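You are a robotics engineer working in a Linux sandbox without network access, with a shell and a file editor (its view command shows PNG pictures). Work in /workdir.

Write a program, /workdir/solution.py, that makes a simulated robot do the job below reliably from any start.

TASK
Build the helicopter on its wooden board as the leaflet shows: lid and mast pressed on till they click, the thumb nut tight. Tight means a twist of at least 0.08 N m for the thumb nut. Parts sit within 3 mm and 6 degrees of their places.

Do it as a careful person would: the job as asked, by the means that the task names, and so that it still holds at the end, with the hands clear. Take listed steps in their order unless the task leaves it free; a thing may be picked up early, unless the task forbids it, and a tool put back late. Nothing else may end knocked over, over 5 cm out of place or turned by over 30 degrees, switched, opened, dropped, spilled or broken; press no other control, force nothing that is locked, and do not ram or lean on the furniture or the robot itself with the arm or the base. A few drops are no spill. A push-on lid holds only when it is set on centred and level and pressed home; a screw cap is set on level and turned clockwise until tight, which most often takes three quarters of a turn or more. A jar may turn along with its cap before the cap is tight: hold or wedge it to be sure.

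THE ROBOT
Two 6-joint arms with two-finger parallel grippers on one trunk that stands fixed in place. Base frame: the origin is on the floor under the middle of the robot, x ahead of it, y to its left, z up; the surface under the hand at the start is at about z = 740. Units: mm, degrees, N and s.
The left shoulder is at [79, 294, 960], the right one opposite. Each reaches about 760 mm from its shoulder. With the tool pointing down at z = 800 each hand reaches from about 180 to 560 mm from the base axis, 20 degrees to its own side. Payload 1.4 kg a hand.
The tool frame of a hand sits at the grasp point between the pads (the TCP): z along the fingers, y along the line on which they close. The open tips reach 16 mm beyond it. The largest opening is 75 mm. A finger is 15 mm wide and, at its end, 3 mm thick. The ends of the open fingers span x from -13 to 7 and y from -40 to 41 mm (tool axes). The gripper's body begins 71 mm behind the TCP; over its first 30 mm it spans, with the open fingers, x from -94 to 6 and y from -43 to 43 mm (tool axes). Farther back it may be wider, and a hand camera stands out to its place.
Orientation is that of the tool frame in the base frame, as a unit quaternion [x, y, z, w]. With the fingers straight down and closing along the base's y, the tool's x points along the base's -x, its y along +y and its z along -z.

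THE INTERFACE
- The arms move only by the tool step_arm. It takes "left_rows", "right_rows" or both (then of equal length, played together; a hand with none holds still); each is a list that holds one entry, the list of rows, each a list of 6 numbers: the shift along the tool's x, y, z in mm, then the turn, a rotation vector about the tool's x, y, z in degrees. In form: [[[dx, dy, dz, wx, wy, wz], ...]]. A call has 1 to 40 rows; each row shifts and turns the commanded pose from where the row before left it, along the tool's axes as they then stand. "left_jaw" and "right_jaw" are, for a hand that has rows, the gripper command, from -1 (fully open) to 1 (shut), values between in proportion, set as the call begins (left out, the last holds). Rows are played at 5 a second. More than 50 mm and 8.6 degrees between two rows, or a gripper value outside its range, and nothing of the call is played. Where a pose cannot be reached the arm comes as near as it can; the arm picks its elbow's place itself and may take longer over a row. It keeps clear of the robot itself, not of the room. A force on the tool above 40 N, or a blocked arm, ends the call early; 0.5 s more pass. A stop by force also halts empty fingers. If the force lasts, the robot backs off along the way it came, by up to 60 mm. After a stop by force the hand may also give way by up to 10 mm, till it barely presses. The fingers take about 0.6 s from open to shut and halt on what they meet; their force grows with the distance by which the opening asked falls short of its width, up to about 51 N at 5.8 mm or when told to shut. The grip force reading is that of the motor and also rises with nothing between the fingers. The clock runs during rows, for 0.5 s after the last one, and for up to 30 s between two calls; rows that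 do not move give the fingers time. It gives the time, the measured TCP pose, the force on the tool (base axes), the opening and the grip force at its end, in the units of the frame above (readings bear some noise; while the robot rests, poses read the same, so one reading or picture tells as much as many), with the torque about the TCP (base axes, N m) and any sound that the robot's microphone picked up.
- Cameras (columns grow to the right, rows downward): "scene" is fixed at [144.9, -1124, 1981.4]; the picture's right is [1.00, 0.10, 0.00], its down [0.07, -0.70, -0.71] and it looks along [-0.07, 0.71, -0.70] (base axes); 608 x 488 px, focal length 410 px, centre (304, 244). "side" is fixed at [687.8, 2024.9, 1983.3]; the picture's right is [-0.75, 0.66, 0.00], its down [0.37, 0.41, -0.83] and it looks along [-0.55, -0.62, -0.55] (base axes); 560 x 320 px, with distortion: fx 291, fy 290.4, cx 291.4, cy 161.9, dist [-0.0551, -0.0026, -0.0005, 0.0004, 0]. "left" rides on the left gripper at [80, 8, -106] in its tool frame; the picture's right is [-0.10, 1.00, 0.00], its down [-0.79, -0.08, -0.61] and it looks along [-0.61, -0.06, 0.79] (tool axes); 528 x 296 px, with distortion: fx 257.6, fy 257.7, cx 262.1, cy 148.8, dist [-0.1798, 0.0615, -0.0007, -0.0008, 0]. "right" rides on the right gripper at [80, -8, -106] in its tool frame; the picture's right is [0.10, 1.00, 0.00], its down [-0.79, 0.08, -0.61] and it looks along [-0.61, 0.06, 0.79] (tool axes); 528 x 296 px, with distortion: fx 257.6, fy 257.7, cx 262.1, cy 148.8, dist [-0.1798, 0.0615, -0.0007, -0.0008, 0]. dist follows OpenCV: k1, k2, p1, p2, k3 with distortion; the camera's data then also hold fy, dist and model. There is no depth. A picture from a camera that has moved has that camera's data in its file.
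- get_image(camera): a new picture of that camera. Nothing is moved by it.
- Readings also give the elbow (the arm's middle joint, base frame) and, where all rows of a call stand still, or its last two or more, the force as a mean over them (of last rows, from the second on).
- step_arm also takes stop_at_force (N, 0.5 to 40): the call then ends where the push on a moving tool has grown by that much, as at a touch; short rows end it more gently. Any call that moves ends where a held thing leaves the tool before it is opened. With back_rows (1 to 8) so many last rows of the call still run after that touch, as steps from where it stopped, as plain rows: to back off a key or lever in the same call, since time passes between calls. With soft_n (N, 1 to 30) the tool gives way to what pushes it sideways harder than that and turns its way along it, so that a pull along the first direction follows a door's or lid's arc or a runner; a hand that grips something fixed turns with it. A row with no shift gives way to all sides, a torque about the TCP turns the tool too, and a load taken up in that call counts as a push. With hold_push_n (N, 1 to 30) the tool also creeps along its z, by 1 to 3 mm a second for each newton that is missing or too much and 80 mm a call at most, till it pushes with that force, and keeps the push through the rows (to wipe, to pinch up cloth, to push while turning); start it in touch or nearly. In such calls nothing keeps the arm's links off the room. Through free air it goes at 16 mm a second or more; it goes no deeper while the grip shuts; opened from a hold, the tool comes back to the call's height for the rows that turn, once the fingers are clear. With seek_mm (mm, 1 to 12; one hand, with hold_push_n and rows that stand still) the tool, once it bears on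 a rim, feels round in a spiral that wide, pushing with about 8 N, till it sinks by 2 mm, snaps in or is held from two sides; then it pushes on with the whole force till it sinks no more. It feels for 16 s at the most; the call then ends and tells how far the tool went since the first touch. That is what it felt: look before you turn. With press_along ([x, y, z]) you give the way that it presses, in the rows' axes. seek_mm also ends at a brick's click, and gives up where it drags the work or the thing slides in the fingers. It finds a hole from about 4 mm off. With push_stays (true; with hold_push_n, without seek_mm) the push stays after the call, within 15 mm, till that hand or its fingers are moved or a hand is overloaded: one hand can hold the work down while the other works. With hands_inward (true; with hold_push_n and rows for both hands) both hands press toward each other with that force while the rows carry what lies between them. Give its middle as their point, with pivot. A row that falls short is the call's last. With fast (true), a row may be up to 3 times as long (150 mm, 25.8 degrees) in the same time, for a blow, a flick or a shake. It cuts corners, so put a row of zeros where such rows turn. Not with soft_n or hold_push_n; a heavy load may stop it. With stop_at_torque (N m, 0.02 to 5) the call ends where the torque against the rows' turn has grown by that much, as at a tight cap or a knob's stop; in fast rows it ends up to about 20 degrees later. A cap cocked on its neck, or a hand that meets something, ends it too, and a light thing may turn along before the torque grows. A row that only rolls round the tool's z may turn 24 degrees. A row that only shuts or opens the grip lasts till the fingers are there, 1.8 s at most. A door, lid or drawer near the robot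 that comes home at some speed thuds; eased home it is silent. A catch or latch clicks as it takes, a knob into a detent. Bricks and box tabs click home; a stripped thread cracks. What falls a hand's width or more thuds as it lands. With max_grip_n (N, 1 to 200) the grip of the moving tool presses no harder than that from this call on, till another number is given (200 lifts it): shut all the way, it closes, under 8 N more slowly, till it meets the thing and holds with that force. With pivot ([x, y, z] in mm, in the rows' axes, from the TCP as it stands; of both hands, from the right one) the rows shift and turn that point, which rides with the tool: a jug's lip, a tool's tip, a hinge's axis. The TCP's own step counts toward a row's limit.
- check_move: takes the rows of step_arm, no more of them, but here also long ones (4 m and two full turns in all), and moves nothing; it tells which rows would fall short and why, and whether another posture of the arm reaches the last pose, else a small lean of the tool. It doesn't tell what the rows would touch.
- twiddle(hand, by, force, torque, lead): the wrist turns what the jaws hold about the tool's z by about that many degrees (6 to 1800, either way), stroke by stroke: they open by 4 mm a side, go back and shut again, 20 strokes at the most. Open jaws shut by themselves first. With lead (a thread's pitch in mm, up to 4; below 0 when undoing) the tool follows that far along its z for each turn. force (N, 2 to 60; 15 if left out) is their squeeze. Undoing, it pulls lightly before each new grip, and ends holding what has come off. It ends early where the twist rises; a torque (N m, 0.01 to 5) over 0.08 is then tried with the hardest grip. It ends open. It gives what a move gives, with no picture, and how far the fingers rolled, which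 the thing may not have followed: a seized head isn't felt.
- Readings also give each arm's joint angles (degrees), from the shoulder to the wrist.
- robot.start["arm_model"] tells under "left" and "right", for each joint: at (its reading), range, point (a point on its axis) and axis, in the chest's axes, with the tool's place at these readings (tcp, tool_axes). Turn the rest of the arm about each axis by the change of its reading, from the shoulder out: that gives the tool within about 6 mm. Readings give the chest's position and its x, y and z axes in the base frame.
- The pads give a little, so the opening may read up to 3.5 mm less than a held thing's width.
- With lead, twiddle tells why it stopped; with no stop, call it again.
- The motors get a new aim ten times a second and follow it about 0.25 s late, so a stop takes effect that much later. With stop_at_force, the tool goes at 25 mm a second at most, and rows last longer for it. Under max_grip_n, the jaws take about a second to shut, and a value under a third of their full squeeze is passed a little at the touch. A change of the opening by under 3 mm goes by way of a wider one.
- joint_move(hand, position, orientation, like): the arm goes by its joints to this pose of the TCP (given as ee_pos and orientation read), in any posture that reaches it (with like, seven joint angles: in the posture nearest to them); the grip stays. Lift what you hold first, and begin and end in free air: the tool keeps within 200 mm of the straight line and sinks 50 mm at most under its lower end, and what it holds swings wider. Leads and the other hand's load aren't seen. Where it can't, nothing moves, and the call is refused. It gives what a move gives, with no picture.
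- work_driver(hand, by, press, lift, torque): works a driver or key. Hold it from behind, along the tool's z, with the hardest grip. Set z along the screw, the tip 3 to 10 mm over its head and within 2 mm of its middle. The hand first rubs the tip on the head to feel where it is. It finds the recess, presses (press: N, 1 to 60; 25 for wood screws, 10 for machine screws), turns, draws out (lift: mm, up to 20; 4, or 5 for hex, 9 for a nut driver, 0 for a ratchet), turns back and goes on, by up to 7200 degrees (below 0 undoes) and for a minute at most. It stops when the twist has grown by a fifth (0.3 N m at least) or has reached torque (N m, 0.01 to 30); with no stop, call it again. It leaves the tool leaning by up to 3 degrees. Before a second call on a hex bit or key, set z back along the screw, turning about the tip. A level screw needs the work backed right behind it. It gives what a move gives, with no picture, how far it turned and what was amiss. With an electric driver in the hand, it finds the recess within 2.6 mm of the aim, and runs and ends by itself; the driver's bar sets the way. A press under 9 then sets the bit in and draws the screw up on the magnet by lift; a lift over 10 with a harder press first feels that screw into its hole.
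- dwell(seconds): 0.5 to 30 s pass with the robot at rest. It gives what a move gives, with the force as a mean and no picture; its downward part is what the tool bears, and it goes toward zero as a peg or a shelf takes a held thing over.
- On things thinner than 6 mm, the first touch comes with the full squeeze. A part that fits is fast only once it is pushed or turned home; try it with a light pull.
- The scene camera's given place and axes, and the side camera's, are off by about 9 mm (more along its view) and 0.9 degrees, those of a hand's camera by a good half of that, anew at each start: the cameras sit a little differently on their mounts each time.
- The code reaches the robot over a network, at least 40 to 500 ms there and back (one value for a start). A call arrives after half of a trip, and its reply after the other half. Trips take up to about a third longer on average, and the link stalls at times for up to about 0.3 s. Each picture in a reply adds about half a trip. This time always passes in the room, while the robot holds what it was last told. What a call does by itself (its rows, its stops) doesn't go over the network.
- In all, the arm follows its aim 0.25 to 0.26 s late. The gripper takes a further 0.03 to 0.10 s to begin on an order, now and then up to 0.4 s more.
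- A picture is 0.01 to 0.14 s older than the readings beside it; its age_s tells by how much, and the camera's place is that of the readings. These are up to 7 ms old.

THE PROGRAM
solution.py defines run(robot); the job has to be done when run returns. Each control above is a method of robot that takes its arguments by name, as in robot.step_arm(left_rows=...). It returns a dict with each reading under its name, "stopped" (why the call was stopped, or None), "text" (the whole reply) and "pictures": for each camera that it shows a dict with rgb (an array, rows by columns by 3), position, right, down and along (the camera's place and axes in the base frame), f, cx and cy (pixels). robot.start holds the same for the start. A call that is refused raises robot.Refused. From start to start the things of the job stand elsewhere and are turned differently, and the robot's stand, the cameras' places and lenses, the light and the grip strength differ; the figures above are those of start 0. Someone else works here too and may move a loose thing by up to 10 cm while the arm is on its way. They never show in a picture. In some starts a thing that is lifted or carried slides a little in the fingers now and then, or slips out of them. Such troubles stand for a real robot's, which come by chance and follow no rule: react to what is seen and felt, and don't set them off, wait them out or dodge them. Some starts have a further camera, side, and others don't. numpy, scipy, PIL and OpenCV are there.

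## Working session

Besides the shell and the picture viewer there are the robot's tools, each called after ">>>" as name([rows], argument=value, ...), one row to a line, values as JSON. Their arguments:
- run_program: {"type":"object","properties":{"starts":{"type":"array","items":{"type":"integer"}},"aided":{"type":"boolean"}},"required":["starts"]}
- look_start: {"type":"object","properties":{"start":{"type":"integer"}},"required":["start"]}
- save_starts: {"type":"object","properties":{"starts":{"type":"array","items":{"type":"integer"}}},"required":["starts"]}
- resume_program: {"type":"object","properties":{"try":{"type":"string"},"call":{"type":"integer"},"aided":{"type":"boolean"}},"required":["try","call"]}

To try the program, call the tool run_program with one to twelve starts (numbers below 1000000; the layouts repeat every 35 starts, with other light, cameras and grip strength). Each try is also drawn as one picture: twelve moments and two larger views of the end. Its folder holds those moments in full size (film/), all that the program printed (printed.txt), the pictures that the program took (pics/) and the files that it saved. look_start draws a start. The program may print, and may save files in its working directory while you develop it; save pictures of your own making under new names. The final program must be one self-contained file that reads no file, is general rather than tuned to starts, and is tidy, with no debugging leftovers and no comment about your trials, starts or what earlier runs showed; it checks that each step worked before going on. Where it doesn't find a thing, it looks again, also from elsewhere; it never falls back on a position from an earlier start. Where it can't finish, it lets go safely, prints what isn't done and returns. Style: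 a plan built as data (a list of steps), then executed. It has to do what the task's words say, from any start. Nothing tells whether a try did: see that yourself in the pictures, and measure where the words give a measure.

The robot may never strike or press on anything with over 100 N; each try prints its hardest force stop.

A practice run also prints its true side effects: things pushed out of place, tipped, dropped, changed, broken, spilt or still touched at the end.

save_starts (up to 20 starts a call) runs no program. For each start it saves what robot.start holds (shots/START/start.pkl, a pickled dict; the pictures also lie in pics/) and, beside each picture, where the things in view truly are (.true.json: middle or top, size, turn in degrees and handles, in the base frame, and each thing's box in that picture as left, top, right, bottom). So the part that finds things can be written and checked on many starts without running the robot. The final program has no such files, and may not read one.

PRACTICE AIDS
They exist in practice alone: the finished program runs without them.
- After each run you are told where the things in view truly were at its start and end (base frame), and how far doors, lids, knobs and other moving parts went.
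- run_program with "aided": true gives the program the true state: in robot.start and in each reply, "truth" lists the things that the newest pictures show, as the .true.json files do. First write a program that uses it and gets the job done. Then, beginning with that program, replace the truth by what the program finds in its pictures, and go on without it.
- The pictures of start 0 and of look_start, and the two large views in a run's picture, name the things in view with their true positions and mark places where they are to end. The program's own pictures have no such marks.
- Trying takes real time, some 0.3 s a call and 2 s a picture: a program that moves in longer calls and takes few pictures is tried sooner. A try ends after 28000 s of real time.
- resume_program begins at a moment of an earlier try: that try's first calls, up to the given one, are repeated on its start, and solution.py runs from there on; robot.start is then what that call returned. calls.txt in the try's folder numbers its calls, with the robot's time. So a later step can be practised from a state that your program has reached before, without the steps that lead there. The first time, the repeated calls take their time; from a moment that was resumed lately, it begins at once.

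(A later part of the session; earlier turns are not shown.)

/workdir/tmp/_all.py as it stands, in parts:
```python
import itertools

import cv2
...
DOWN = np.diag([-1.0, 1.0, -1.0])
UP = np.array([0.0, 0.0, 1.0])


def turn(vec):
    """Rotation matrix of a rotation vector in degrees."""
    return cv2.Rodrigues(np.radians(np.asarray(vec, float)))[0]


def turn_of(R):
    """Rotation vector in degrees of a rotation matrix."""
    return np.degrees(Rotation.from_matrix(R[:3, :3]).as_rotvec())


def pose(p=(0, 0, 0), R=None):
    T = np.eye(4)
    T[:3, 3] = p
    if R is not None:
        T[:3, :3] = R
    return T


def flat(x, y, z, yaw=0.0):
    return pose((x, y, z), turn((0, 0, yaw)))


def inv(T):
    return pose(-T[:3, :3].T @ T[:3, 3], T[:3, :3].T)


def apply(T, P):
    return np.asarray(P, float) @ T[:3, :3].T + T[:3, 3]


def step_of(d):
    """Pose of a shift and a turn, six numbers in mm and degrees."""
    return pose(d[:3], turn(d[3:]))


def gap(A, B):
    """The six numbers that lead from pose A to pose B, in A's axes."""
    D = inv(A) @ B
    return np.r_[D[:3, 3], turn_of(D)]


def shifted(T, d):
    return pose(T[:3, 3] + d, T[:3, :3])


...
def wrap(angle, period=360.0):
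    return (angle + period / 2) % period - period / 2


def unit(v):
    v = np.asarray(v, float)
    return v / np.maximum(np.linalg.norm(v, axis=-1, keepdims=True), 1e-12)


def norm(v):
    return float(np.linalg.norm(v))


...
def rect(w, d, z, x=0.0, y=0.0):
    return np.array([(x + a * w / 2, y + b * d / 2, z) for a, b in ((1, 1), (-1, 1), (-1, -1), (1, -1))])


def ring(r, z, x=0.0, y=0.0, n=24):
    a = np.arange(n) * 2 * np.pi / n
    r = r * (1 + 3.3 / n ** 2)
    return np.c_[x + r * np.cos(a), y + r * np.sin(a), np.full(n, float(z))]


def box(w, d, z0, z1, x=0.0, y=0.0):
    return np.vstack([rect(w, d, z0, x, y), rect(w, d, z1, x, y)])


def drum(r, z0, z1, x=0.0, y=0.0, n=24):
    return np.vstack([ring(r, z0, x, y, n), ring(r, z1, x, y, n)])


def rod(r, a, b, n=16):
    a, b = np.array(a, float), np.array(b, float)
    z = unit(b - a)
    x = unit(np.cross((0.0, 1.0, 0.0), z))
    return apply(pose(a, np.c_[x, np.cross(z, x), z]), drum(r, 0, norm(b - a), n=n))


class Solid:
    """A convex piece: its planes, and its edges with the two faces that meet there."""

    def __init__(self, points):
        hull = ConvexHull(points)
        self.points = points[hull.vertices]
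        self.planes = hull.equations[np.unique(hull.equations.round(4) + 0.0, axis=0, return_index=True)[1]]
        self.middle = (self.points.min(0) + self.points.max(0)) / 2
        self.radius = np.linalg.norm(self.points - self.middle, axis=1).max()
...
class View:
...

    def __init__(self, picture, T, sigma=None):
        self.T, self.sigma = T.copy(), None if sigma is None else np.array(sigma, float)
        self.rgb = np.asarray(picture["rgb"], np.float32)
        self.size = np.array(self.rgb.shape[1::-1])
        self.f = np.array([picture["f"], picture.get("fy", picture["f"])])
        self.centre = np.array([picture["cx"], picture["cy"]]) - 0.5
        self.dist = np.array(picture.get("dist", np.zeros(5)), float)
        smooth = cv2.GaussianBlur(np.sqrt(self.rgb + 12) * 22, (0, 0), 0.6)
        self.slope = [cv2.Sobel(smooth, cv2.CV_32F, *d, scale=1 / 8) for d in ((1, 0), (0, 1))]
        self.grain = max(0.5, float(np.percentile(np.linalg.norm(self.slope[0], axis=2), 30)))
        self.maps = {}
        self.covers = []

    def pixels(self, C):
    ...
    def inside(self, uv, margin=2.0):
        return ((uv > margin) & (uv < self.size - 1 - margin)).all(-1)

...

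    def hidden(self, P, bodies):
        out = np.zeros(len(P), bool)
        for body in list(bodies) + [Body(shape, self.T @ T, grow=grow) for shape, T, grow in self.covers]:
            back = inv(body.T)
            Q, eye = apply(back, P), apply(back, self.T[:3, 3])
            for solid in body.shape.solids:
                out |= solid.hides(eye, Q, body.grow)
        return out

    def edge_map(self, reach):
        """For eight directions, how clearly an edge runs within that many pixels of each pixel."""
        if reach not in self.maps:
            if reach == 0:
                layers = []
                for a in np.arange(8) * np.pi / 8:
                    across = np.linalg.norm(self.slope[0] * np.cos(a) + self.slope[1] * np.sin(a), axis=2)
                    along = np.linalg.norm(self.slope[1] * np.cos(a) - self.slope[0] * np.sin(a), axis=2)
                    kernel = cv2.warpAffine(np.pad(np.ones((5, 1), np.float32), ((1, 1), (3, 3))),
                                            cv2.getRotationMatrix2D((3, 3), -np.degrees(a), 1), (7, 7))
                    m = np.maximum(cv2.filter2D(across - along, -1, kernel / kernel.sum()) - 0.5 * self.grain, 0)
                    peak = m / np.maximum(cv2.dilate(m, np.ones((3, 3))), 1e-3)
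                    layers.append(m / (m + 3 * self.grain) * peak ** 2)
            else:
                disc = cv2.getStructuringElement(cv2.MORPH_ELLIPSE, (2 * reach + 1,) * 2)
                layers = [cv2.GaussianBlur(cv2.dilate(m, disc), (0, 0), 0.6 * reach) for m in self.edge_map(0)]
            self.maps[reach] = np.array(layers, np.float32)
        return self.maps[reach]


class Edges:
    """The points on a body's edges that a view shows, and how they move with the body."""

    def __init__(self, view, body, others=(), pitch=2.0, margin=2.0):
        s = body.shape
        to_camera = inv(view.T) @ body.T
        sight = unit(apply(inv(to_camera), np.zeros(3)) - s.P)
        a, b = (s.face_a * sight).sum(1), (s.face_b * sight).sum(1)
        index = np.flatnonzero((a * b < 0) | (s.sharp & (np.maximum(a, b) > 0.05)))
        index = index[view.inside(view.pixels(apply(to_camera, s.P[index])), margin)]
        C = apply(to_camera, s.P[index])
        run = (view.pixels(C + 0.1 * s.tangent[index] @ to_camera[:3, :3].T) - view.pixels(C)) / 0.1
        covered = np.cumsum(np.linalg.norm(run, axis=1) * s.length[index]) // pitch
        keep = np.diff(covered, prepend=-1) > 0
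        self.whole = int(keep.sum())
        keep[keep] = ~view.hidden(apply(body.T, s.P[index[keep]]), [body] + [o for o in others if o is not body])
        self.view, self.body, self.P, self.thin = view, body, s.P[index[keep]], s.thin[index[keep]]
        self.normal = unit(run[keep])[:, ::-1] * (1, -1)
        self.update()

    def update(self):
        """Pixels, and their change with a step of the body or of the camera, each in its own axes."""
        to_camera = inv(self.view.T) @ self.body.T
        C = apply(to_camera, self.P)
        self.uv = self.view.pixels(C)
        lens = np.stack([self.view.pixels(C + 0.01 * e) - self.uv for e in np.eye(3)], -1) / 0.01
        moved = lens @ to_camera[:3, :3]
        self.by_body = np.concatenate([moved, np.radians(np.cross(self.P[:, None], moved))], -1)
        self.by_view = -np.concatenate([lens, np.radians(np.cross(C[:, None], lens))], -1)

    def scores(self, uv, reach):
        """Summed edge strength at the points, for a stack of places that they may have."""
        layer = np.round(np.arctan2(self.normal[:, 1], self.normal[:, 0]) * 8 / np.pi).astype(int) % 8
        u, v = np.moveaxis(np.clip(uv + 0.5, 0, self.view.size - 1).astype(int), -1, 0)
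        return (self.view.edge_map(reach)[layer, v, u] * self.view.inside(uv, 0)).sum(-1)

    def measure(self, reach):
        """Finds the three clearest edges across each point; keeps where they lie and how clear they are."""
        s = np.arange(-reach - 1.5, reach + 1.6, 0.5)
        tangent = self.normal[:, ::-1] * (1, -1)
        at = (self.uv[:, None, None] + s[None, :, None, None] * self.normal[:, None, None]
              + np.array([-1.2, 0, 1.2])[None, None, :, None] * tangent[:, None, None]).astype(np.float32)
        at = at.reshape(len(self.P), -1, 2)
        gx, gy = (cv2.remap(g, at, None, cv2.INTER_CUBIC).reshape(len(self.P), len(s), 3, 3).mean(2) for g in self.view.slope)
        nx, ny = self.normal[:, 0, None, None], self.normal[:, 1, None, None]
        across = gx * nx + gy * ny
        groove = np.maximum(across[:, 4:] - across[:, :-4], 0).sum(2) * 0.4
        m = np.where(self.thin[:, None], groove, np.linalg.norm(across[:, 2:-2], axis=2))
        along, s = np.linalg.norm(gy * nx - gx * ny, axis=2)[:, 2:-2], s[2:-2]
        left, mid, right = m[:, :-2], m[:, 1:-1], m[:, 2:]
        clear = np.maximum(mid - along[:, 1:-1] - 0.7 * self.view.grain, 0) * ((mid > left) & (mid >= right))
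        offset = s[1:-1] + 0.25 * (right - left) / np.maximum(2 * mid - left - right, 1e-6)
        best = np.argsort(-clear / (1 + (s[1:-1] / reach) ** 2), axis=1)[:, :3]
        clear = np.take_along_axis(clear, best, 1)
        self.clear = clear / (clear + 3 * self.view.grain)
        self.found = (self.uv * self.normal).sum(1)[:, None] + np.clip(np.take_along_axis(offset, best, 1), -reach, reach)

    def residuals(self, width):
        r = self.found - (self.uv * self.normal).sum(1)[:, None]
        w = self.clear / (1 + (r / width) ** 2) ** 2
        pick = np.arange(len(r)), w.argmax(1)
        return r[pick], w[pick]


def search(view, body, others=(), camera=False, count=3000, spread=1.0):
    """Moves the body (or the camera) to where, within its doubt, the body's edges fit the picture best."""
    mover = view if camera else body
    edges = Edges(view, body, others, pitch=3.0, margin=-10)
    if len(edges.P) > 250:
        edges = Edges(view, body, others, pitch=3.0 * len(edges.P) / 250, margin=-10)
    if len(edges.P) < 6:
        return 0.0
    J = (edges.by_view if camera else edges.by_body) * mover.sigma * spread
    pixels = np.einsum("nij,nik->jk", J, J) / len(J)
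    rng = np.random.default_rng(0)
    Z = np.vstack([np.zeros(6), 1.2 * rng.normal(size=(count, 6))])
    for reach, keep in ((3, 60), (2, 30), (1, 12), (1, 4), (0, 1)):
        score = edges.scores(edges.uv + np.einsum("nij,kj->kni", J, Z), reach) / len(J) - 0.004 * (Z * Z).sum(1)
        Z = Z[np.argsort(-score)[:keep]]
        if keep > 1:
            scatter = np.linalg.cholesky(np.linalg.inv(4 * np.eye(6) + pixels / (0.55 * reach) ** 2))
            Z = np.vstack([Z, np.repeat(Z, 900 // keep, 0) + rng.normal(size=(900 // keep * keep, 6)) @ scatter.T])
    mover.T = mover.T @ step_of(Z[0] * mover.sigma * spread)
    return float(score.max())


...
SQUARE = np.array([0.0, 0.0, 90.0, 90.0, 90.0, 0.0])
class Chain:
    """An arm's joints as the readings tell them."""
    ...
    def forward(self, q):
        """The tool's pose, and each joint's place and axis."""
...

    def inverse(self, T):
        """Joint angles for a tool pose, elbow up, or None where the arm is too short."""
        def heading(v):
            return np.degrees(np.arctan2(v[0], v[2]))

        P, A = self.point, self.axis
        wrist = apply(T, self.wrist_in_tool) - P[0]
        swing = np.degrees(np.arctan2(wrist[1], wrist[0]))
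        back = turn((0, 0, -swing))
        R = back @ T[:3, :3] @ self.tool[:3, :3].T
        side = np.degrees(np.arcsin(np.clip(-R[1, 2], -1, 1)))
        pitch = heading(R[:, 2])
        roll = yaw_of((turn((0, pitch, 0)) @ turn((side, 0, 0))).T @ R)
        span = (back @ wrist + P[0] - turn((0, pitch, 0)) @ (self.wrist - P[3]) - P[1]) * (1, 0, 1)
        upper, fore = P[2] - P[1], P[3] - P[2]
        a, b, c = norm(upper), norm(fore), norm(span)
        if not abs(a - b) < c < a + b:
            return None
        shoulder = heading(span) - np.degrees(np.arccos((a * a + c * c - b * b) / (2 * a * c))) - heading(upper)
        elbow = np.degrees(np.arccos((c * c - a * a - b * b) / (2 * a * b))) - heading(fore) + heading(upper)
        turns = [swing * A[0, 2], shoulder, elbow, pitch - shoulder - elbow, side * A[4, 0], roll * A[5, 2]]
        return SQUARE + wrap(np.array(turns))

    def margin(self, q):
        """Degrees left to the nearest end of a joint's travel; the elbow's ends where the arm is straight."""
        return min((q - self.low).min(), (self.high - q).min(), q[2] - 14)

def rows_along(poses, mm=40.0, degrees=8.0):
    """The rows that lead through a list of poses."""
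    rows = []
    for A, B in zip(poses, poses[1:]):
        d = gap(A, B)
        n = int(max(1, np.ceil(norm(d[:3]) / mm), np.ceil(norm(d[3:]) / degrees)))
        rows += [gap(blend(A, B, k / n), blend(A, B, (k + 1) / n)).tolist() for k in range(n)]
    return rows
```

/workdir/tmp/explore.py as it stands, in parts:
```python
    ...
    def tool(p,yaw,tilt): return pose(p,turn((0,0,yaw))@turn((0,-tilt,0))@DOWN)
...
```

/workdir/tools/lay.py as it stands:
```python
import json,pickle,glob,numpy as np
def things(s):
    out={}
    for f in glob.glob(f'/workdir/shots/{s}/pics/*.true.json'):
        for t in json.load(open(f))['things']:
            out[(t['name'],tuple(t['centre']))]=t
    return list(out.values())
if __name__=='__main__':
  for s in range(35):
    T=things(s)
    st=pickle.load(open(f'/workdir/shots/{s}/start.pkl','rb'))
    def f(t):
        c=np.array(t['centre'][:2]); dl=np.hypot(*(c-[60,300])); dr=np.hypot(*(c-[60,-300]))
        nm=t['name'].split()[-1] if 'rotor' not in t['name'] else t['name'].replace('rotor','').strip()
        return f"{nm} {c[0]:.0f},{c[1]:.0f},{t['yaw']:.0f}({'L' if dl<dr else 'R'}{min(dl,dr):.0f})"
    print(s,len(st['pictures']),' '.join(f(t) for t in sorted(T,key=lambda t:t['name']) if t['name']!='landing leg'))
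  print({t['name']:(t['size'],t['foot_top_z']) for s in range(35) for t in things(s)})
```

View /workdir/tmp/m.png

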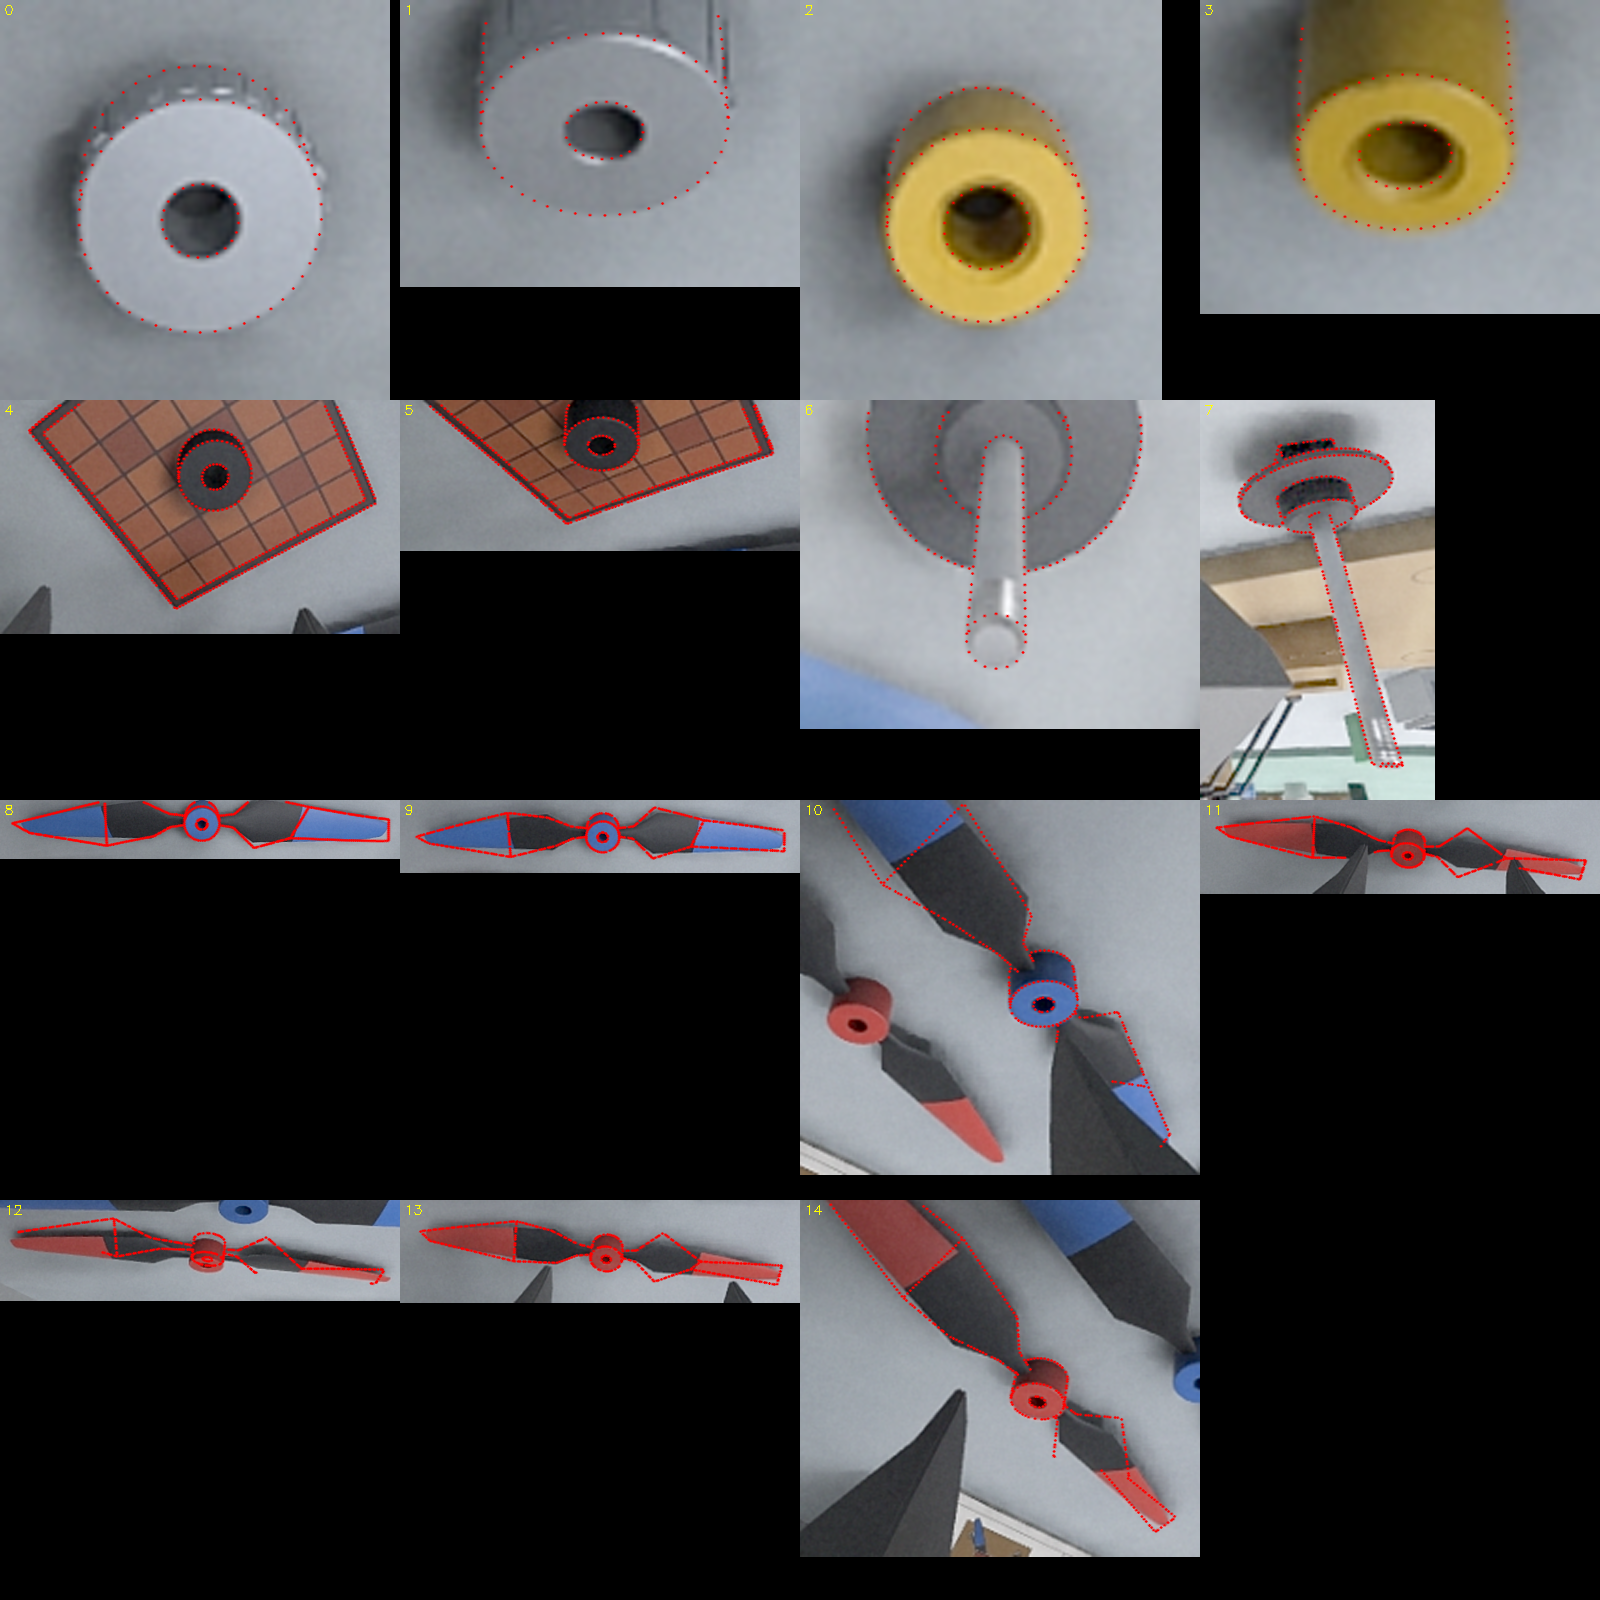

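```bash
cd /workdir; python - <<'EOF'
s=open('src/a_geom.py').read()
s=s.replace("import itertools\n","import functools\nimport itertools\n")
s=s.replace("UP = np.array([0.0, 0.0, 1.0])\n","X, Y, UP = np.eye(3)\nTABLE = 740.0\n")
s=s.replace('''def shifted(T, d):
    return pose(T[:3, 3] + d, T[:3, :3])
''','''def carry(T):
    """Turns a small step of a frame into that of the frame which rides on it at T."""
    back = T[:3, :3].T
    return np.block([[back, back @ np.radians(np.cross(np.eye(3), T[:3, 3])).T], [np.zeros((3, 3)), back]])


def shifted(T, d):
    return pose(T[:3, 3] + d, T[:3, :3])


def raised(T, height):
    return shifted(T, height * UP)


def backed(T, distance):
    return shifted(T, -distance * T[:3, 2])
''')
s=s.replace('''    return np.degrees(Rotation.from_matrix(R[:3, :3]).as_rotvec())''','''    return np.degrees(Rotation.from_matrix(R[:3, :3]).as_rotvec())''')
open('src/a_geom.py','w').write(s)

s=open('src/b_shape.py').read()
i=s.index('class Solid')
s=s[:i]+'''def sliced(line, spacing):
    """Evenly spread points along the line between two points."""
    a, b = line
    count = max(1, round(norm(b - a) / spacing))
    return a + np.outer((np.arange(count) + 0.5) / count, b - a)


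class Solid:
    """A convex piece: its planes, and its edges with the two faces that meet there."""

    def __init__(self, points):
        points = np.array(points, float)
        hull = ConvexHull(points)
        self.points = points[hull.vertices]
        self.planes = hull.equations[np.unique(hull.equations.round(4) + 0.0, axis=0, return_index=True)[1]]
        self.low, self.high = points.min(0), points.max(0)
        self.middle = (self.low + self.high) / 2
        self.radius = np.linalg.norm(self.points - self.middle, axis=1).max()
        normals, self.edges = hull.equations[:, :3], []
        for i, (corners, others) in enumerate(zip(hull.simplices, hull.neighbors)):
            for k, j in enumerate(others):
                if j > i and normals[i] @ normals[j] < 0.9999:
                    self.edges.append((points[np.delete(corners, k)], normals[i], normals[j]))

    def distance(self, P, reach):
        """About how far the nearest of the points lies from this piece; below zero inside."""
        outside = np.maximum(self.low - P, P - self.high).max(1)
        near = outside < reach
        if not near.any():
            return reach
        return np.maximum((P[near] @ self.planes[:, :3].T + self.planes[:, 3]).max(1), outside[near]).min()

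    def hides(self, eye, P, grow):
        """Which of the points lie behind this piece, as seen from the eye."""
        D = P - eye
        near = passes(eye, D, self.middle, self.radius + 2 * max(grow, 0))
        if near.any():
            rate = D[near] @ self.planes[:, :3].T
            rate[np.abs(rate) < 1e-9] = 1e-9
            t = (grow - self.planes[:, 3] - self.planes[:, :3] @ eye) / rate
            near[near] = np.where(rate < 0, t, 0).max(1, initial=0) < np.where(rate > 0, t, 1).min(1, initial=1)
        return near


def passes(eye, D, middle, radius):
    """Which of the lines of sight pass through a ball."""
    along = np.clip(D @ (middle - eye) / (D * D).sum(1), 0, 1)
    return np.linalg.norm(eye + along[:, None] * D - middle, axis=1) < radius


class Shape:
    """Convex pieces whose edges show in pictures, plain ones whose edges don't, further outlines, and drawn lines."""

    def __init__(self, solids, plain=(), outlines=(), drawn=(), spacing=1.5, skin=3.0):
        self.solids = [Solid(s) for s in solids]
        edges = [(*e, 0) for s in self.solids for e in s.edges]
        self.solids += [Solid(s) for s in plain]
        for thin, lines in enumerate((outlines, drawn)):
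            for line, facing in lines:
                pieces = zip(line, np.roll(line, -1, 0)) if len(line) > 2 else [line]
                edges += [(piece, facing, facing, thin) for piece in pieces]
        rows = [np.zeros((0, 14))]
        for (a, b), m, n, thin in edges:
            P = sliced((a, b), spacing)
            rows.append(np.c_[P, np.tile(np.r_[unit(b - a), m, n, norm(b - a) / len(P), thin], (len(P), 1))])
        rows = np.vstack(rows)
        self.P, self.tangent, self.face_a, self.face_b = (rows[:, k:k + 3] for k in (0, 3, 6, 9))
        self.length, self.thin = rows[:, 12], rows[:, 13] > 0
        bend = (self.face_a * self.face_b).sum(1)
        self.sharp = (bend < 0.85) | (bend > 0.9999)
        self.corners = np.vstack([s.points for s in self.solids])
        P = np.vstack([self.corners] + [sliced(e[0], skin) for s in self.solids for e in s.edges])
        self.skin = P[np.unique(P // skin, axis=0, return_index=True)[1]]
        self.low, self.high = P.min(0), P.max(0)
        self.middle = (self.low + self.high) / 2
        self.radius = np.linalg.norm(P - self.middle, axis=1).max()

    def distance(self, P, reach):
        P = P[np.maximum(self.low - P, P - self.high).max(1) < reach]
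        return min(reach, *(s.distance(P, reach) for s in self.solids)) if len(P) else reach

    def hides(self, eye, P, grow):
        out = np.zeros(len(P), bool)
        if passes(eye, P - eye, self.middle, self.radius + 5).any():
            for solid in self.solids:
                out |= solid.hides(eye, P, grow)
        return out


def clearance(bodies, others, reach=20.0):
    """The least distance, up to the reach, between two lists of (shape, pose)."""
    for (a, A), (b, B) in itertools.product(bodies, others):
        if norm(apply(A, a.middle) - apply(B, b.middle)) < a.radius + b.radius + reach:
            D = inv(B) @ A
            reach = max(min(b.distance(apply(D, a.skin), reach), a.distance(apply(inv(D), b.skin), reach)), -1)
            if reach < 0:
                break
    return reach


'''
open('src/b_shape.py','w').write(s)

s=open('src/c_vision.py').read()
s=s[:s.index('class Edges')]
s=s.replace('''    def __init__(self, picture, T, sigma=None):
        self.T, self.sigma = T.copy(), None if sigma is None else np.array(sigma, float)
''','''    def __init__(self, picture, T):
        self.T = T
''').replace("        self.covers = []\n","")
a=s.index('    def hidden'); b=s.index('    def edge_map')
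s=s[:a]+'''    def hidden(self, P, screens):
        """Which of the points lie behind any of the screens, each a shape, its pose and a margin round it."""
        out = np.zeros(len(P), bool)
        for shape, T, grow in screens:
            back = inv(T)
            out |= shape.hides(apply(back, self.T[:3, 3]), apply(back, P), grow)
        return out

'''+s[b:]
s+='''class Edges:
    """The points on a shape's edges that a view shows, and how they move with the shape."""

    def __init__(self, view, shape, T, screens=(), most=400, margin=2.0):
        to_camera = inv(view.T) @ T
        sight = unit(inv(to_camera)[:3, 3] - shape.P)
        a, b = (shape.face_a * sight).sum(1), (shape.face_b * sight).sum(1)
        index = np.flatnonzero((a * b < 0) | (shape.sharp & (np.maximum(a, b) > 0.05)))
        index = index[view.inside(view.pixels(apply(to_camera, shape.P[index])), margin)]
        C = apply(to_camera, shape.P[index])
        run = (view.pixels(C + 0.1 * shape.tangent[index] @ to_camera[:3, :3].T) - view.pixels(C)) / 0.1
        covered = np.cumsum(np.linalg.norm(run, axis=1) * shape.length[index])
        keep = np.diff(covered // max(1.5, covered.max(initial=0) / most), prepend=-1) > 0
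        keep[keep] = ~view.hidden(apply(T, shape.P[index[keep]]), [(shape, T, -0.15), *screens])
        self.view, self.P, self.thin = view, shape.P[index[keep]], shape.thin[index[keep]]
        self.normal = unit(run[keep])[:, ::-1] * (1, -1)
        self.put(T)

    def put(self, T):
        """Works out the pixels for a pose of the shape, and their change with a step in its own axes."""
        to_camera = inv(self.view.T) @ T
        C = apply(to_camera, self.P)
        self.uv = self.view.pixels(C)
        moved = np.stack([self.view.pixels(C + 0.01 * e) - self.uv for e in to_camera[:3, :3].T], -1) / 0.01
        self.slope = np.concatenate([moved, np.radians(np.cross(self.P[:, None], moved))], -1)

    def scores(self, uv, reach):
        """Mean edge strength at the points, for a stack of places that they may have."""
        layer = np.round(np.arctan2(self.normal[:, 1], self.normal[:, 0]) * 8 / np.pi).astype(int) % 8
        u, v = np.moveaxis(np.clip(uv + 0.5, 0, self.view.size - 1).astype(np.int32), -1, 0)
        return self.view.edge_map(reach)[layer, v, u].mean(-1)

'''
old=open('old/c_vision.py').read()
s+=old[old.index('    def measure'):old.index('def search')]
s+='''def search(view, shape, T, doubt, screens=()):
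    """The pose within the doubt (a covariance) at which the shape's edges fit the picture best."""
    edges = Edges(view, shape, T, screens, most=160, margin=-5)
    if len(edges.P) < 6:
        return T
    values, vectors = np.linalg.eigh(doubt)
    root = vectors * np.sqrt(np.maximum(values, 0))
    J = edges.slope @ root
    across = np.einsum("ni,nij->nj", edges.normal, J)
    pixels = across.T @ across / len(J)
    volume = np.sqrt(np.linalg.det(np.eye(6) + pixels / 1.5))
    if volume < 1.5:
        return T
    rng = np.random.default_rng(0)
    Z = np.vstack([np.zeros(6), 1.3 * rng.normal(size=(int(np.clip(40 * volume, 300, 12000)), 6))])
    for reach, keep in ((3, 60), (2, 30), (1, 12), (1, 4), (0, 1))[2 if volume < 12 else 0:]:
        uv = edges.uv.astype(np.float32) + (Z @ J.reshape(-1, 6).T).astype(np.float32).reshape(len(Z), -1, 2)
        Z = Z[np.argsort(0.004 * (Z * Z).sum(1) - edges.scores(uv, reach))[:keep]]
        if keep > 1:
            scatter = np.linalg.cholesky(np.linalg.inv(4 * np.eye(6) + pixels / (0.55 * reach) ** 2))
            Z = np.vstack([Z, np.repeat(Z, 720 // keep, 0) + rng.normal(size=(720 // keep * keep, 6)) @ scatter.T])
    return T @ step_of(root @ Z[0])


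class Fit:
    """Where a picture puts a shape, how well it matches there, and what that tells about the expected pose."""

    def __init__(self, view, shape, expected, doubt, screens=(), start=None):
        self.T = search(view, shape, expected, doubt, screens) if start is None else start
        self.info, self.pull, self.match, self.seen = np.zeros((6, 6)), np.zeros(6), 0.0, 0
        for reach in (2.5, 2.0, 1.5):
            edges = Edges(view, shape, self.T, screens)
            if len(edges.P) < 6:
                return
            edges.measure(reach)
            for width in np.linspace(0.7 * reach, 0.45 * reach, 3):
                r, w = edges.residuals(width)
                w = 3.0 * w * min(1, 14 / max(w.sum(), 1))
                J = np.einsum("ni,nij->nj", edges.normal, edges.slope)
                self.info = J.T @ (J * w[:, None])
                self.pull = J.T @ (w * r) + self.info @ gap(expected, self.T)
                step = doubt @ np.linalg.solve(np.eye(6) + self.info @ doubt, self.pull)
                self.T = expected @ step_of(step)
                edges.put(self.T)
        self.match, self.seen = edges.residuals(1.0)[1].mean(), len(edges.P)
        self.surprise = step @ np.linalg.solve(doubt + 1e-6 * np.eye(6), step)


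'''
open('src/c_vision.py','w').write(s)
EOF
cat > src/d_parts.py <<'EOF'
# ---------------------------------------------------------------- the gripper

# Slices of a finger: tool z, x of its far edge, y of its inner and of its outer face. Its near face is at x = 5.5.
FINGER = [(16.4, -5.2, 0.0, 2.5), (2.5, -20.8, 0.5, 5.1), (-9.8, -30.8, 1.05, 7.4), (-27.5, -45.0, 1.7, 14.9),
          (-39.5, -55.0, 2.1, 20.0), (-51.5, -80.0, 2.4, 24.7), (-58.0, -86.0, 3.1, 24.7)]
PAD = np.array([0.0, 0.0, 10.0])
WIDEST = 75.0
HOUSING = Shape([], [box(110, 96, -90, -64, -44), drum(36, -170, -90, -44, n=10), box(50, 50, -135, -85, -80),
                     box(38, 54, -126, -88, 84), rod(9, (-14, 0, -140), (80, 0, -115), n=6)], skin=9.0)


@functools.lru_cache(None)
def jaws(opening):
    solids, lines = [box(92, opening + 50, -72, -58, -40.5)], []
    for side in (1, -1):
        slices = [np.array([(x, side * (y + opening / 2), z) for x, y in ((5.5, inner), (5.5, outer), (far, outer), (far, inner))])
                  for z, far, inner, outer in FINGER]
        solids += [np.vstack(slices[:3]), np.vstack(slices[2:5]), np.vstack(slices[4:])]
        for a, b in zip(slices[:5], slices[1:]):
            lines += [(np.array([a[1], b[1]]), X), (np.array([a[3], b[3]]), -side * Y)]
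        lines += [(slices[0][:2], X), (slices[0][[0, 3]], -side * Y)]
    return Shape([], solids, lines[:], spacing=0.8, skin=4.0)


def gripper(T, opening):
    return [(jaws(round(opening)), T), (HOUSING, T)]


# ---------------------------------------------------------------- the kit

BOARD_TOP, CRADLE_FLOOR = 22.0, 44.0
PEG_RADIUS = 22.7


def board_shape():
    t, top, outer, pocket = BOARD_TOP - 0.2, 50.0, (55.8, 65.7), (47.4, 57.7)
    lines = [(rect(*size, z), UP) for size, z in ((pocket, top), (outer, top), (outer, t), (pocket, CRADLE_FLOOR))]
    lines += [(np.array(line), UP) for line in zip(rect(*outer, t), rect(*outer, top))]
    circles = [(ring(12, t, x, y), UP) for x, y, _ in rect(157.5, 157.5, 0)]
    return Shape([box(220, 220, 5.2, t)], walls(outer, pocket, t, top) + [box(*outer, t, CRADLE_FLOOR)], lines, circles, skin=6.0)


def walls(outer, inner, z0, z1):
    (a, b), (c, d) = outer, inner
    return ([box((a - c) / 2, b, z0, z1, s * (a + c) / 4) for s in (1, -1)]
            + [box(a, (b - d) / 2, z0, z1, 0, s * (b + d) / 4) for s in (1, -1)])


def fuselage_shape(shoulder=38.0, top=43.5, a=50.0, b=40.0, c=44.8, d=34.5, t=2.4, divider=43.0):
    lines = [(rect(a, b, top), UP), (rect(c, d, top), UP), (rect(a, b, shoulder), UP)]
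    lines += [(np.array([(x, -d / 2, divider), (x, d / 2, divider)]), UP) for x in (t / 2, -t / 2)]
    return Shape([box(56, 46, 0, shoulder)], walls((a, b), (c, d), shoulder, top) + [box(t, d, shoulder, divider)], lines)


def lid_shape(top=22.0, side=6.5, radius=PEG_RADIUS, peg=33.8, middle_side=7.5, middle=32.5):
    pegs = [apply(flat(0, 0, 0, 45 + 90 * k), box(side, side, top, peg, radius)) for k in range(4)]
    return Shape([box(56, 46, 0, top), box(middle_side, middle_side, top, middle)] + pegs)


def leg_shape(side=14.5, hole=7.6, neck_w=8.3, neck_x=13.3, z0=86.7, z1=96.3, r=2.8, knee_x=25.0, knee_z=91.5,
              ankle_x=88.5, ankle_z=5.0, foot_x=88.5, foot_r=7.8, foot_z=3.5):
    knee = (knee_x, 0, knee_z)
    return Shape([box(side, side, 82, 98), box(neck_x - side / 2, neck_w, z0, z1, (neck_x + side / 2) / 2),
                  drum(foot_r, 0, foot_z, foot_x, n=16), rod(r, (neck_x, 0, knee_z), knee), rod(r, knee, (ankle_x, 0, ankle_z))],
                 [], [(rect(hole, hole, 98), UP), (rect(hole, hole, 82), -UP)])


def holder_shape(width=24.0, x=0.0, length=160.0, base=13.0, base_x=-4.0):
    return Shape([box(width, length, base, 82, x), box(70, 160, 0, base, base_x)],
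                 [box(6.5, 6.5, 82, 94, 0, y) for y in HOLDER_PEGS], skin=5.0)


def mast_shape(side=21.0, z0=16.0, z1=19.0, boss=14.0, z2=30.0, r=3.95, top=123.6):
    return Shape([box(side, side, 0, z0), drum(29, z0, z1, n=32), drum(boss, z1, z2), drum(r, z2, top, n=12)])


def ring_shape(r, height, hole):
    return Shape([drum(r, 0, height)], [], [(ring(hole, height), UP), (ring(hole, 0), -UP)])


def panel_shape(t=3.2, r=12.0, hole=4.35, cells=83.2):
    return Shape([box(90, 90, 0, t), drum(r, t, 16)], [], [(ring(hole, 16), UP), (rect(cells, cells, t), UP)])


def rotor_shape(pitch, r=12.2, hole=4.1, z=8.0, w0=3.0, x1=23.0, w1=4.5, x2=41.0, w2=16.5, x3=75.0, w3=14.5, w4=5.5):
    chords = [np.array([(x, w, z + pitch * w), (x, -w, z - pitch * w)]) for x, w in ((r, w0), (x1, w1), (x2, w2), (x3, w3), (150, w4))]
    blades, lines = [], [(ring(hole, 16), UP), (ring(hole, 0), -UP)]
    for half in (chords, [c * (-1, -1, 1) for c in chords]):
        for a, b in zip(half, half[1:]):
            blades.append(np.vstack([a, b, a - 0.2 * UP, b - 0.2 * UP]))
            lines += [(np.array(line), side * UP) for line in zip(a, b) for side in (1, -1)]
        lines += [(chord, side * UP) for chord in half[3:] for side in (1, -1)]
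    return Shape([drum(r, 0, 16)], blades, lines)


def sites(point, width, headings, cost=0.0, axis=UP):
    """Places for the pads: their middle, the line on which they close, the width there and a cost."""
    across = unit(np.cross(Y, axis))
    return [(np.array(point, float), turn(h * unit(axis)) @ across, width, cost) for h in headings]


class Kind:
    """A sort of part: its shape, colour, the turn after which it looks the same (0: round), and its grasps."""

    def __init__(self, shape, colour, period, grips=()):
        self.shape, self.colour, self.period = shape, colour, period
        poses, self.width, self.cost = [], [], []
        for point, closing, width, cost in grips:
            first = unit(np.cross(closing, np.cross(closing, UP + 1e-3 * X)))
            for side, angle in itertools.product((1, -1), np.arange(0, 360, 6)):
                z = turn(angle * closing) @ first
                R = np.c_[np.cross(side * closing, z), side * closing, z]
                poses.append(pose(point - R @ PAD, R))
                self.width.append(width)
                self.cost.append(cost)
        self.grasps, self.width, self.cost = np.reshape(poses, (-1, 4, 4)), np.array(self.width), np.array(self.cost)

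    def twins(self, T):
        """The poses in which the part looks as it does at T."""
        return [T @ flat(0, 0, 0, yaw) for yaw in range(0, 360, self.period or 15)]


def rod_sites():
    knee, down = np.array([25.0, 0, 91.5]), unit((63.5, 0, -86.5))
    around = range(0, 180, 15)
    return sum((sites(knee + s * down, 5.6, around, 1.5 + s / 20, down) for s in (12, 30, 55, 80)), [])


AROUND = range(0, 180, 12)
HOLDER_PEGS = (-57.75, -19.25, 19.25, 57.75)
ROTOR_SITES = sites((0, 0, 10.5), 24, range(54, 127, 12)) + sites((0, 0, 19), 24, range(-48, 49, 12), 2.0)
KINDS = {
    "board": Kind(board_shape(), "wood", 180),
    "holder": Kind(holder_shape(), "wood", 360),
    "fuselage": Kind(fuselage_shape(), "grey", 180, sites((0, 0, 22), 46, [90]) + sites((0, 0, 22), 56, [0], 0.4)),
    "cell": Kind(Shape([box(19, 32, 0, 50)]), "green", 180, sites((0, 0, 41), 32, [90]) + sites((0, 0, 41), 19, [0])),
    "lid": Kind(lid_shape(), "white", 180, sites((0, 0, 12), 46, [90]) + sites((0, 0, 12), 56, [0], 0.4)),
    "leg": Kind(leg_shape(), "black", 360, sites((0, 0, 92.5), 14.5, [90]) + rod_sites()),
    "mast": Kind(mast_shape(), "black", 90, sites((0, 0, 78), 8, AROUND)),
    "red rotor": Kind(rotor_shape(0.2), "red", 180, ROTOR_SITES),
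    "blue rotor": Kind(rotor_shape(-0.2), "blue", 180, ROTOR_SITES),
    "spacer": Kind(ring_shape(10, 16, 4.4), "yellow", 0, sites((0, 0, 10.5), 20, AROUND)),
    "panel": Kind(panel_shape(), "orange", 90, sites((0, 0, 13.5), 24, AROUND)),
    "nut": Kind(ring_shape(13.7, 14, 4.3), "grey", 0, sites((0, 0, 10.5), 28, AROUND)),
}


EOF
python - <<'EOF'
s=open('/workdir/src/e_kin.py').read()
a=s.index('    def inverse'); b=s.index('def rows_along')
s=s[:a]+'''    def inverse(self, T):
        """Joint angles, elbow up, for a tool pose or a stack of them; not a number where the arm is too short."""
        P, A = self.point, self.axis
        x, y, z = np.moveaxis(T[..., :3, :3] @ self.wrist_in_tool + T[..., :3, 3] - P[0], -1, 0)
        swing = np.arctan2(y, x)
        R = T[..., :3, :3] @ self.tool[:3, :3].T
        cos, sin = np.cos(swing)[..., None], np.sin(swing)[..., None]
        out, across = cos * R[..., 0, :] + sin * R[..., 1, :], cos * R[..., 1, :] - sin * R[..., 0, :]
        side, roll = np.arcsin(np.clip(-across[..., 2], -1, 1)), np.arctan2(across[..., 0], across[..., 1])
        pitch = np.arctan2(out[..., 2], R[..., 2, 2])
        upper, fore, hand = (v[2] + 1j * v[0] for v in (P[2] - P[1], P[3] - P[2], self.wrist - P[3]))
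        span = z + P[0, 2] - P[1, 2] + 1j * (np.hypot(x, y) + P[0, 0] - P[1, 0]) - hand * np.exp(1j * pitch)
        a, b, c = abs(upper), abs(fore), np.abs(span)
        with np.errstate(invalid="ignore"):
            shoulder = np.angle(span / upper) - np.arccos((a * a + c * c - b * b) / (2 * a * c))
            elbow = np.arccos((c * c - a * a - b * b) / (2 * a * b)) - np.angle(fore / upper)
        turns = [swing * A[0, 2], shoulder, elbow, pitch - shoulder - elbow, side * A[4, 0], roll * A[5, 2]]
        return SQUARE + wrap(np.degrees(np.stack(turns, -1)))

    def margin(self, q):
        """Degrees left to the nearest end of a joint's travel; the elbow's ends where the arm is straight."""
        return np.nan_to_num(np.minimum(q - np.maximum(self.low, (-180, -180, 14, -180, -180, -180)), self.high - q).min(-1), nan=-90)


'''+s[b:]
open('/workdir/src/e_kin.py','w').write(s)
EOF
cat > tools/dev.py <<'EOF'
import sys,glob,pickle,json,os,time
sys.path.insert(0,'/workdir/tools')
_src=''.join(open(f).read() for f in sorted(glob.glob('/workdir/src/*.py')))
_f=f'/workdir/tmp/_all.py'
open(_f,'w').write(_src)
exec(compile(_src,_f,'exec'))
from mont import montage
from lay import things
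np.set_printoptions(precision=2,suppress=True,linewidth=200)
def camT(p): return pose(p['position'],Rotation.from_matrix(np.c_[p['right'],p['down'],p['along']]).as_matrix())
def rd(r,h): return pose(r[h+'_ee_pos'],Rotation.from_quat(r[h+'_orientation']).as_matrix())
def start(s): return pickle.load(open(f'/workdir/shots/{s}/start.pkl','rb'))
def overlay(view,bodies,screens=(),scale=3,crop=None,gam=0.7,pad=15,size=None,dot=12):
    E=[Edges(view,s,T,[(a,b,-.15) for a,b in bodies if b is not T]+list(screens),most=700) for s,T in bodies]
    im=(255*(view.rgb[:,:,::-1]/255)**gam).astype(np.uint8)
    x0=y0=0
    if crop is True:
        uv=np.vstack([e.uv for e in E[:1]])
        if len(uv)==0: uv=np.array([[0,0],[500,290]])
        lo=np.maximum(uv.min(0)-pad,0).astype(int); hi=np.minimum(uv.max(0)+pad,view.size).astype(int); crop=(*lo,*hi)
    if crop: x0,y0,x1,y1=crop; im=im[y0:y1,x0:x1]
    if size: scale=min(size[0]/im.shape[1],size[1]/im.shape[0])
    im=cv2.resize(im,None,fx=scale,fy=scale,interpolation=cv2.INTER_CUBIC)
    cols=[(0,0,255),(0,255,0),(255,0,255),(255,255,0),(0,255,255),(255,0,0)]
    for k,e in enumerate(E):
        for u,v in (e.uv-(x0,y0)+0.5)*scale-0.5: cv2.circle(im,(int(u*16),int(v*16)),dot,cols[k%6],-1,cv2.LINE_AA,4)
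    return im
EOF
cat > tmp/t1.py <<'EOF'
import sys,time; sys.path.insert(0,'tools')
t=time.time()
from dev import *
print('load',time.time()-t)
ch=Chain(start(0),'right')
Q=np.random.default_rng(0).uniform([-60,-20,30,-40,40,-100],[60,70,150,80,140,100],(200,6))
T=np.array([ch.forward(q)[0] for q in Q]); t=time.time(); Q2=ch.inverse(T); print(time.time()-t,np.nanmax(abs(Q2-Q),0),np.isnan(Q2).sum())
print(ch.inverse(T[0]),Q[0],ch.margin(Q2[:3]),ch.point,ch.axis)
for k,v in KINDS.items(): print(k,len(v.grasps),len(v.shape.skin),len(v.shape.P))
print(len(jaws(40).skin),len(HOUSING.skin))
t=time.time()
for i in range(100): c=clearance(gripper(pose((0,0,70),DOWN),40),[(KINDS['board'].shape,np.eye(4)),(KINDS['lid'].shape,flat(40,40,22))])
print(c,(time.time()-t)/100)
EOF
python tmp/t1.py
```

```text
load 1.0541040897369385
0.0004601478576660156 [180.     5.26   2.26  24.44  33.2  180.05] 0
[ 16.46   4.31  34.86 -38.   121.33  82.57] [ 16.44   4.28  34.92 -38.02 121.33  82.55] [20.86 15.8  51.68] [[  60.22 -299.98  919.1 ]
 [  80.27 -299.96  960.  ]
 [  80.2  -299.9  1224.  ]
 [ 325.2  -299.87 1283.97]
 [ 364.71 -299.92 1210.05]
 [ 325.25 -299.85 1174.67]] [[ 0.  0.  1.]
 [-0.  1.  0.]
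 [-0.  1.  0.]
 [-0.  1.  0.]
 [-1. -0. -0.]
 [ 0. -0. -1.]]
board 0 514 2092
holder 0 432 1328
fuselage 240 448 764
cell 240 132 268
lid 240 308 656
leg 5880 341 1668
mast 1800 630 1508
red rotor 1920 399 1276
blue rotor 1920 399 1276
spacer 1800 136 408
panel 1800 376 1044
nut 1800 128 360
602 385
6.025000000000002 0.0006668734550476075
```

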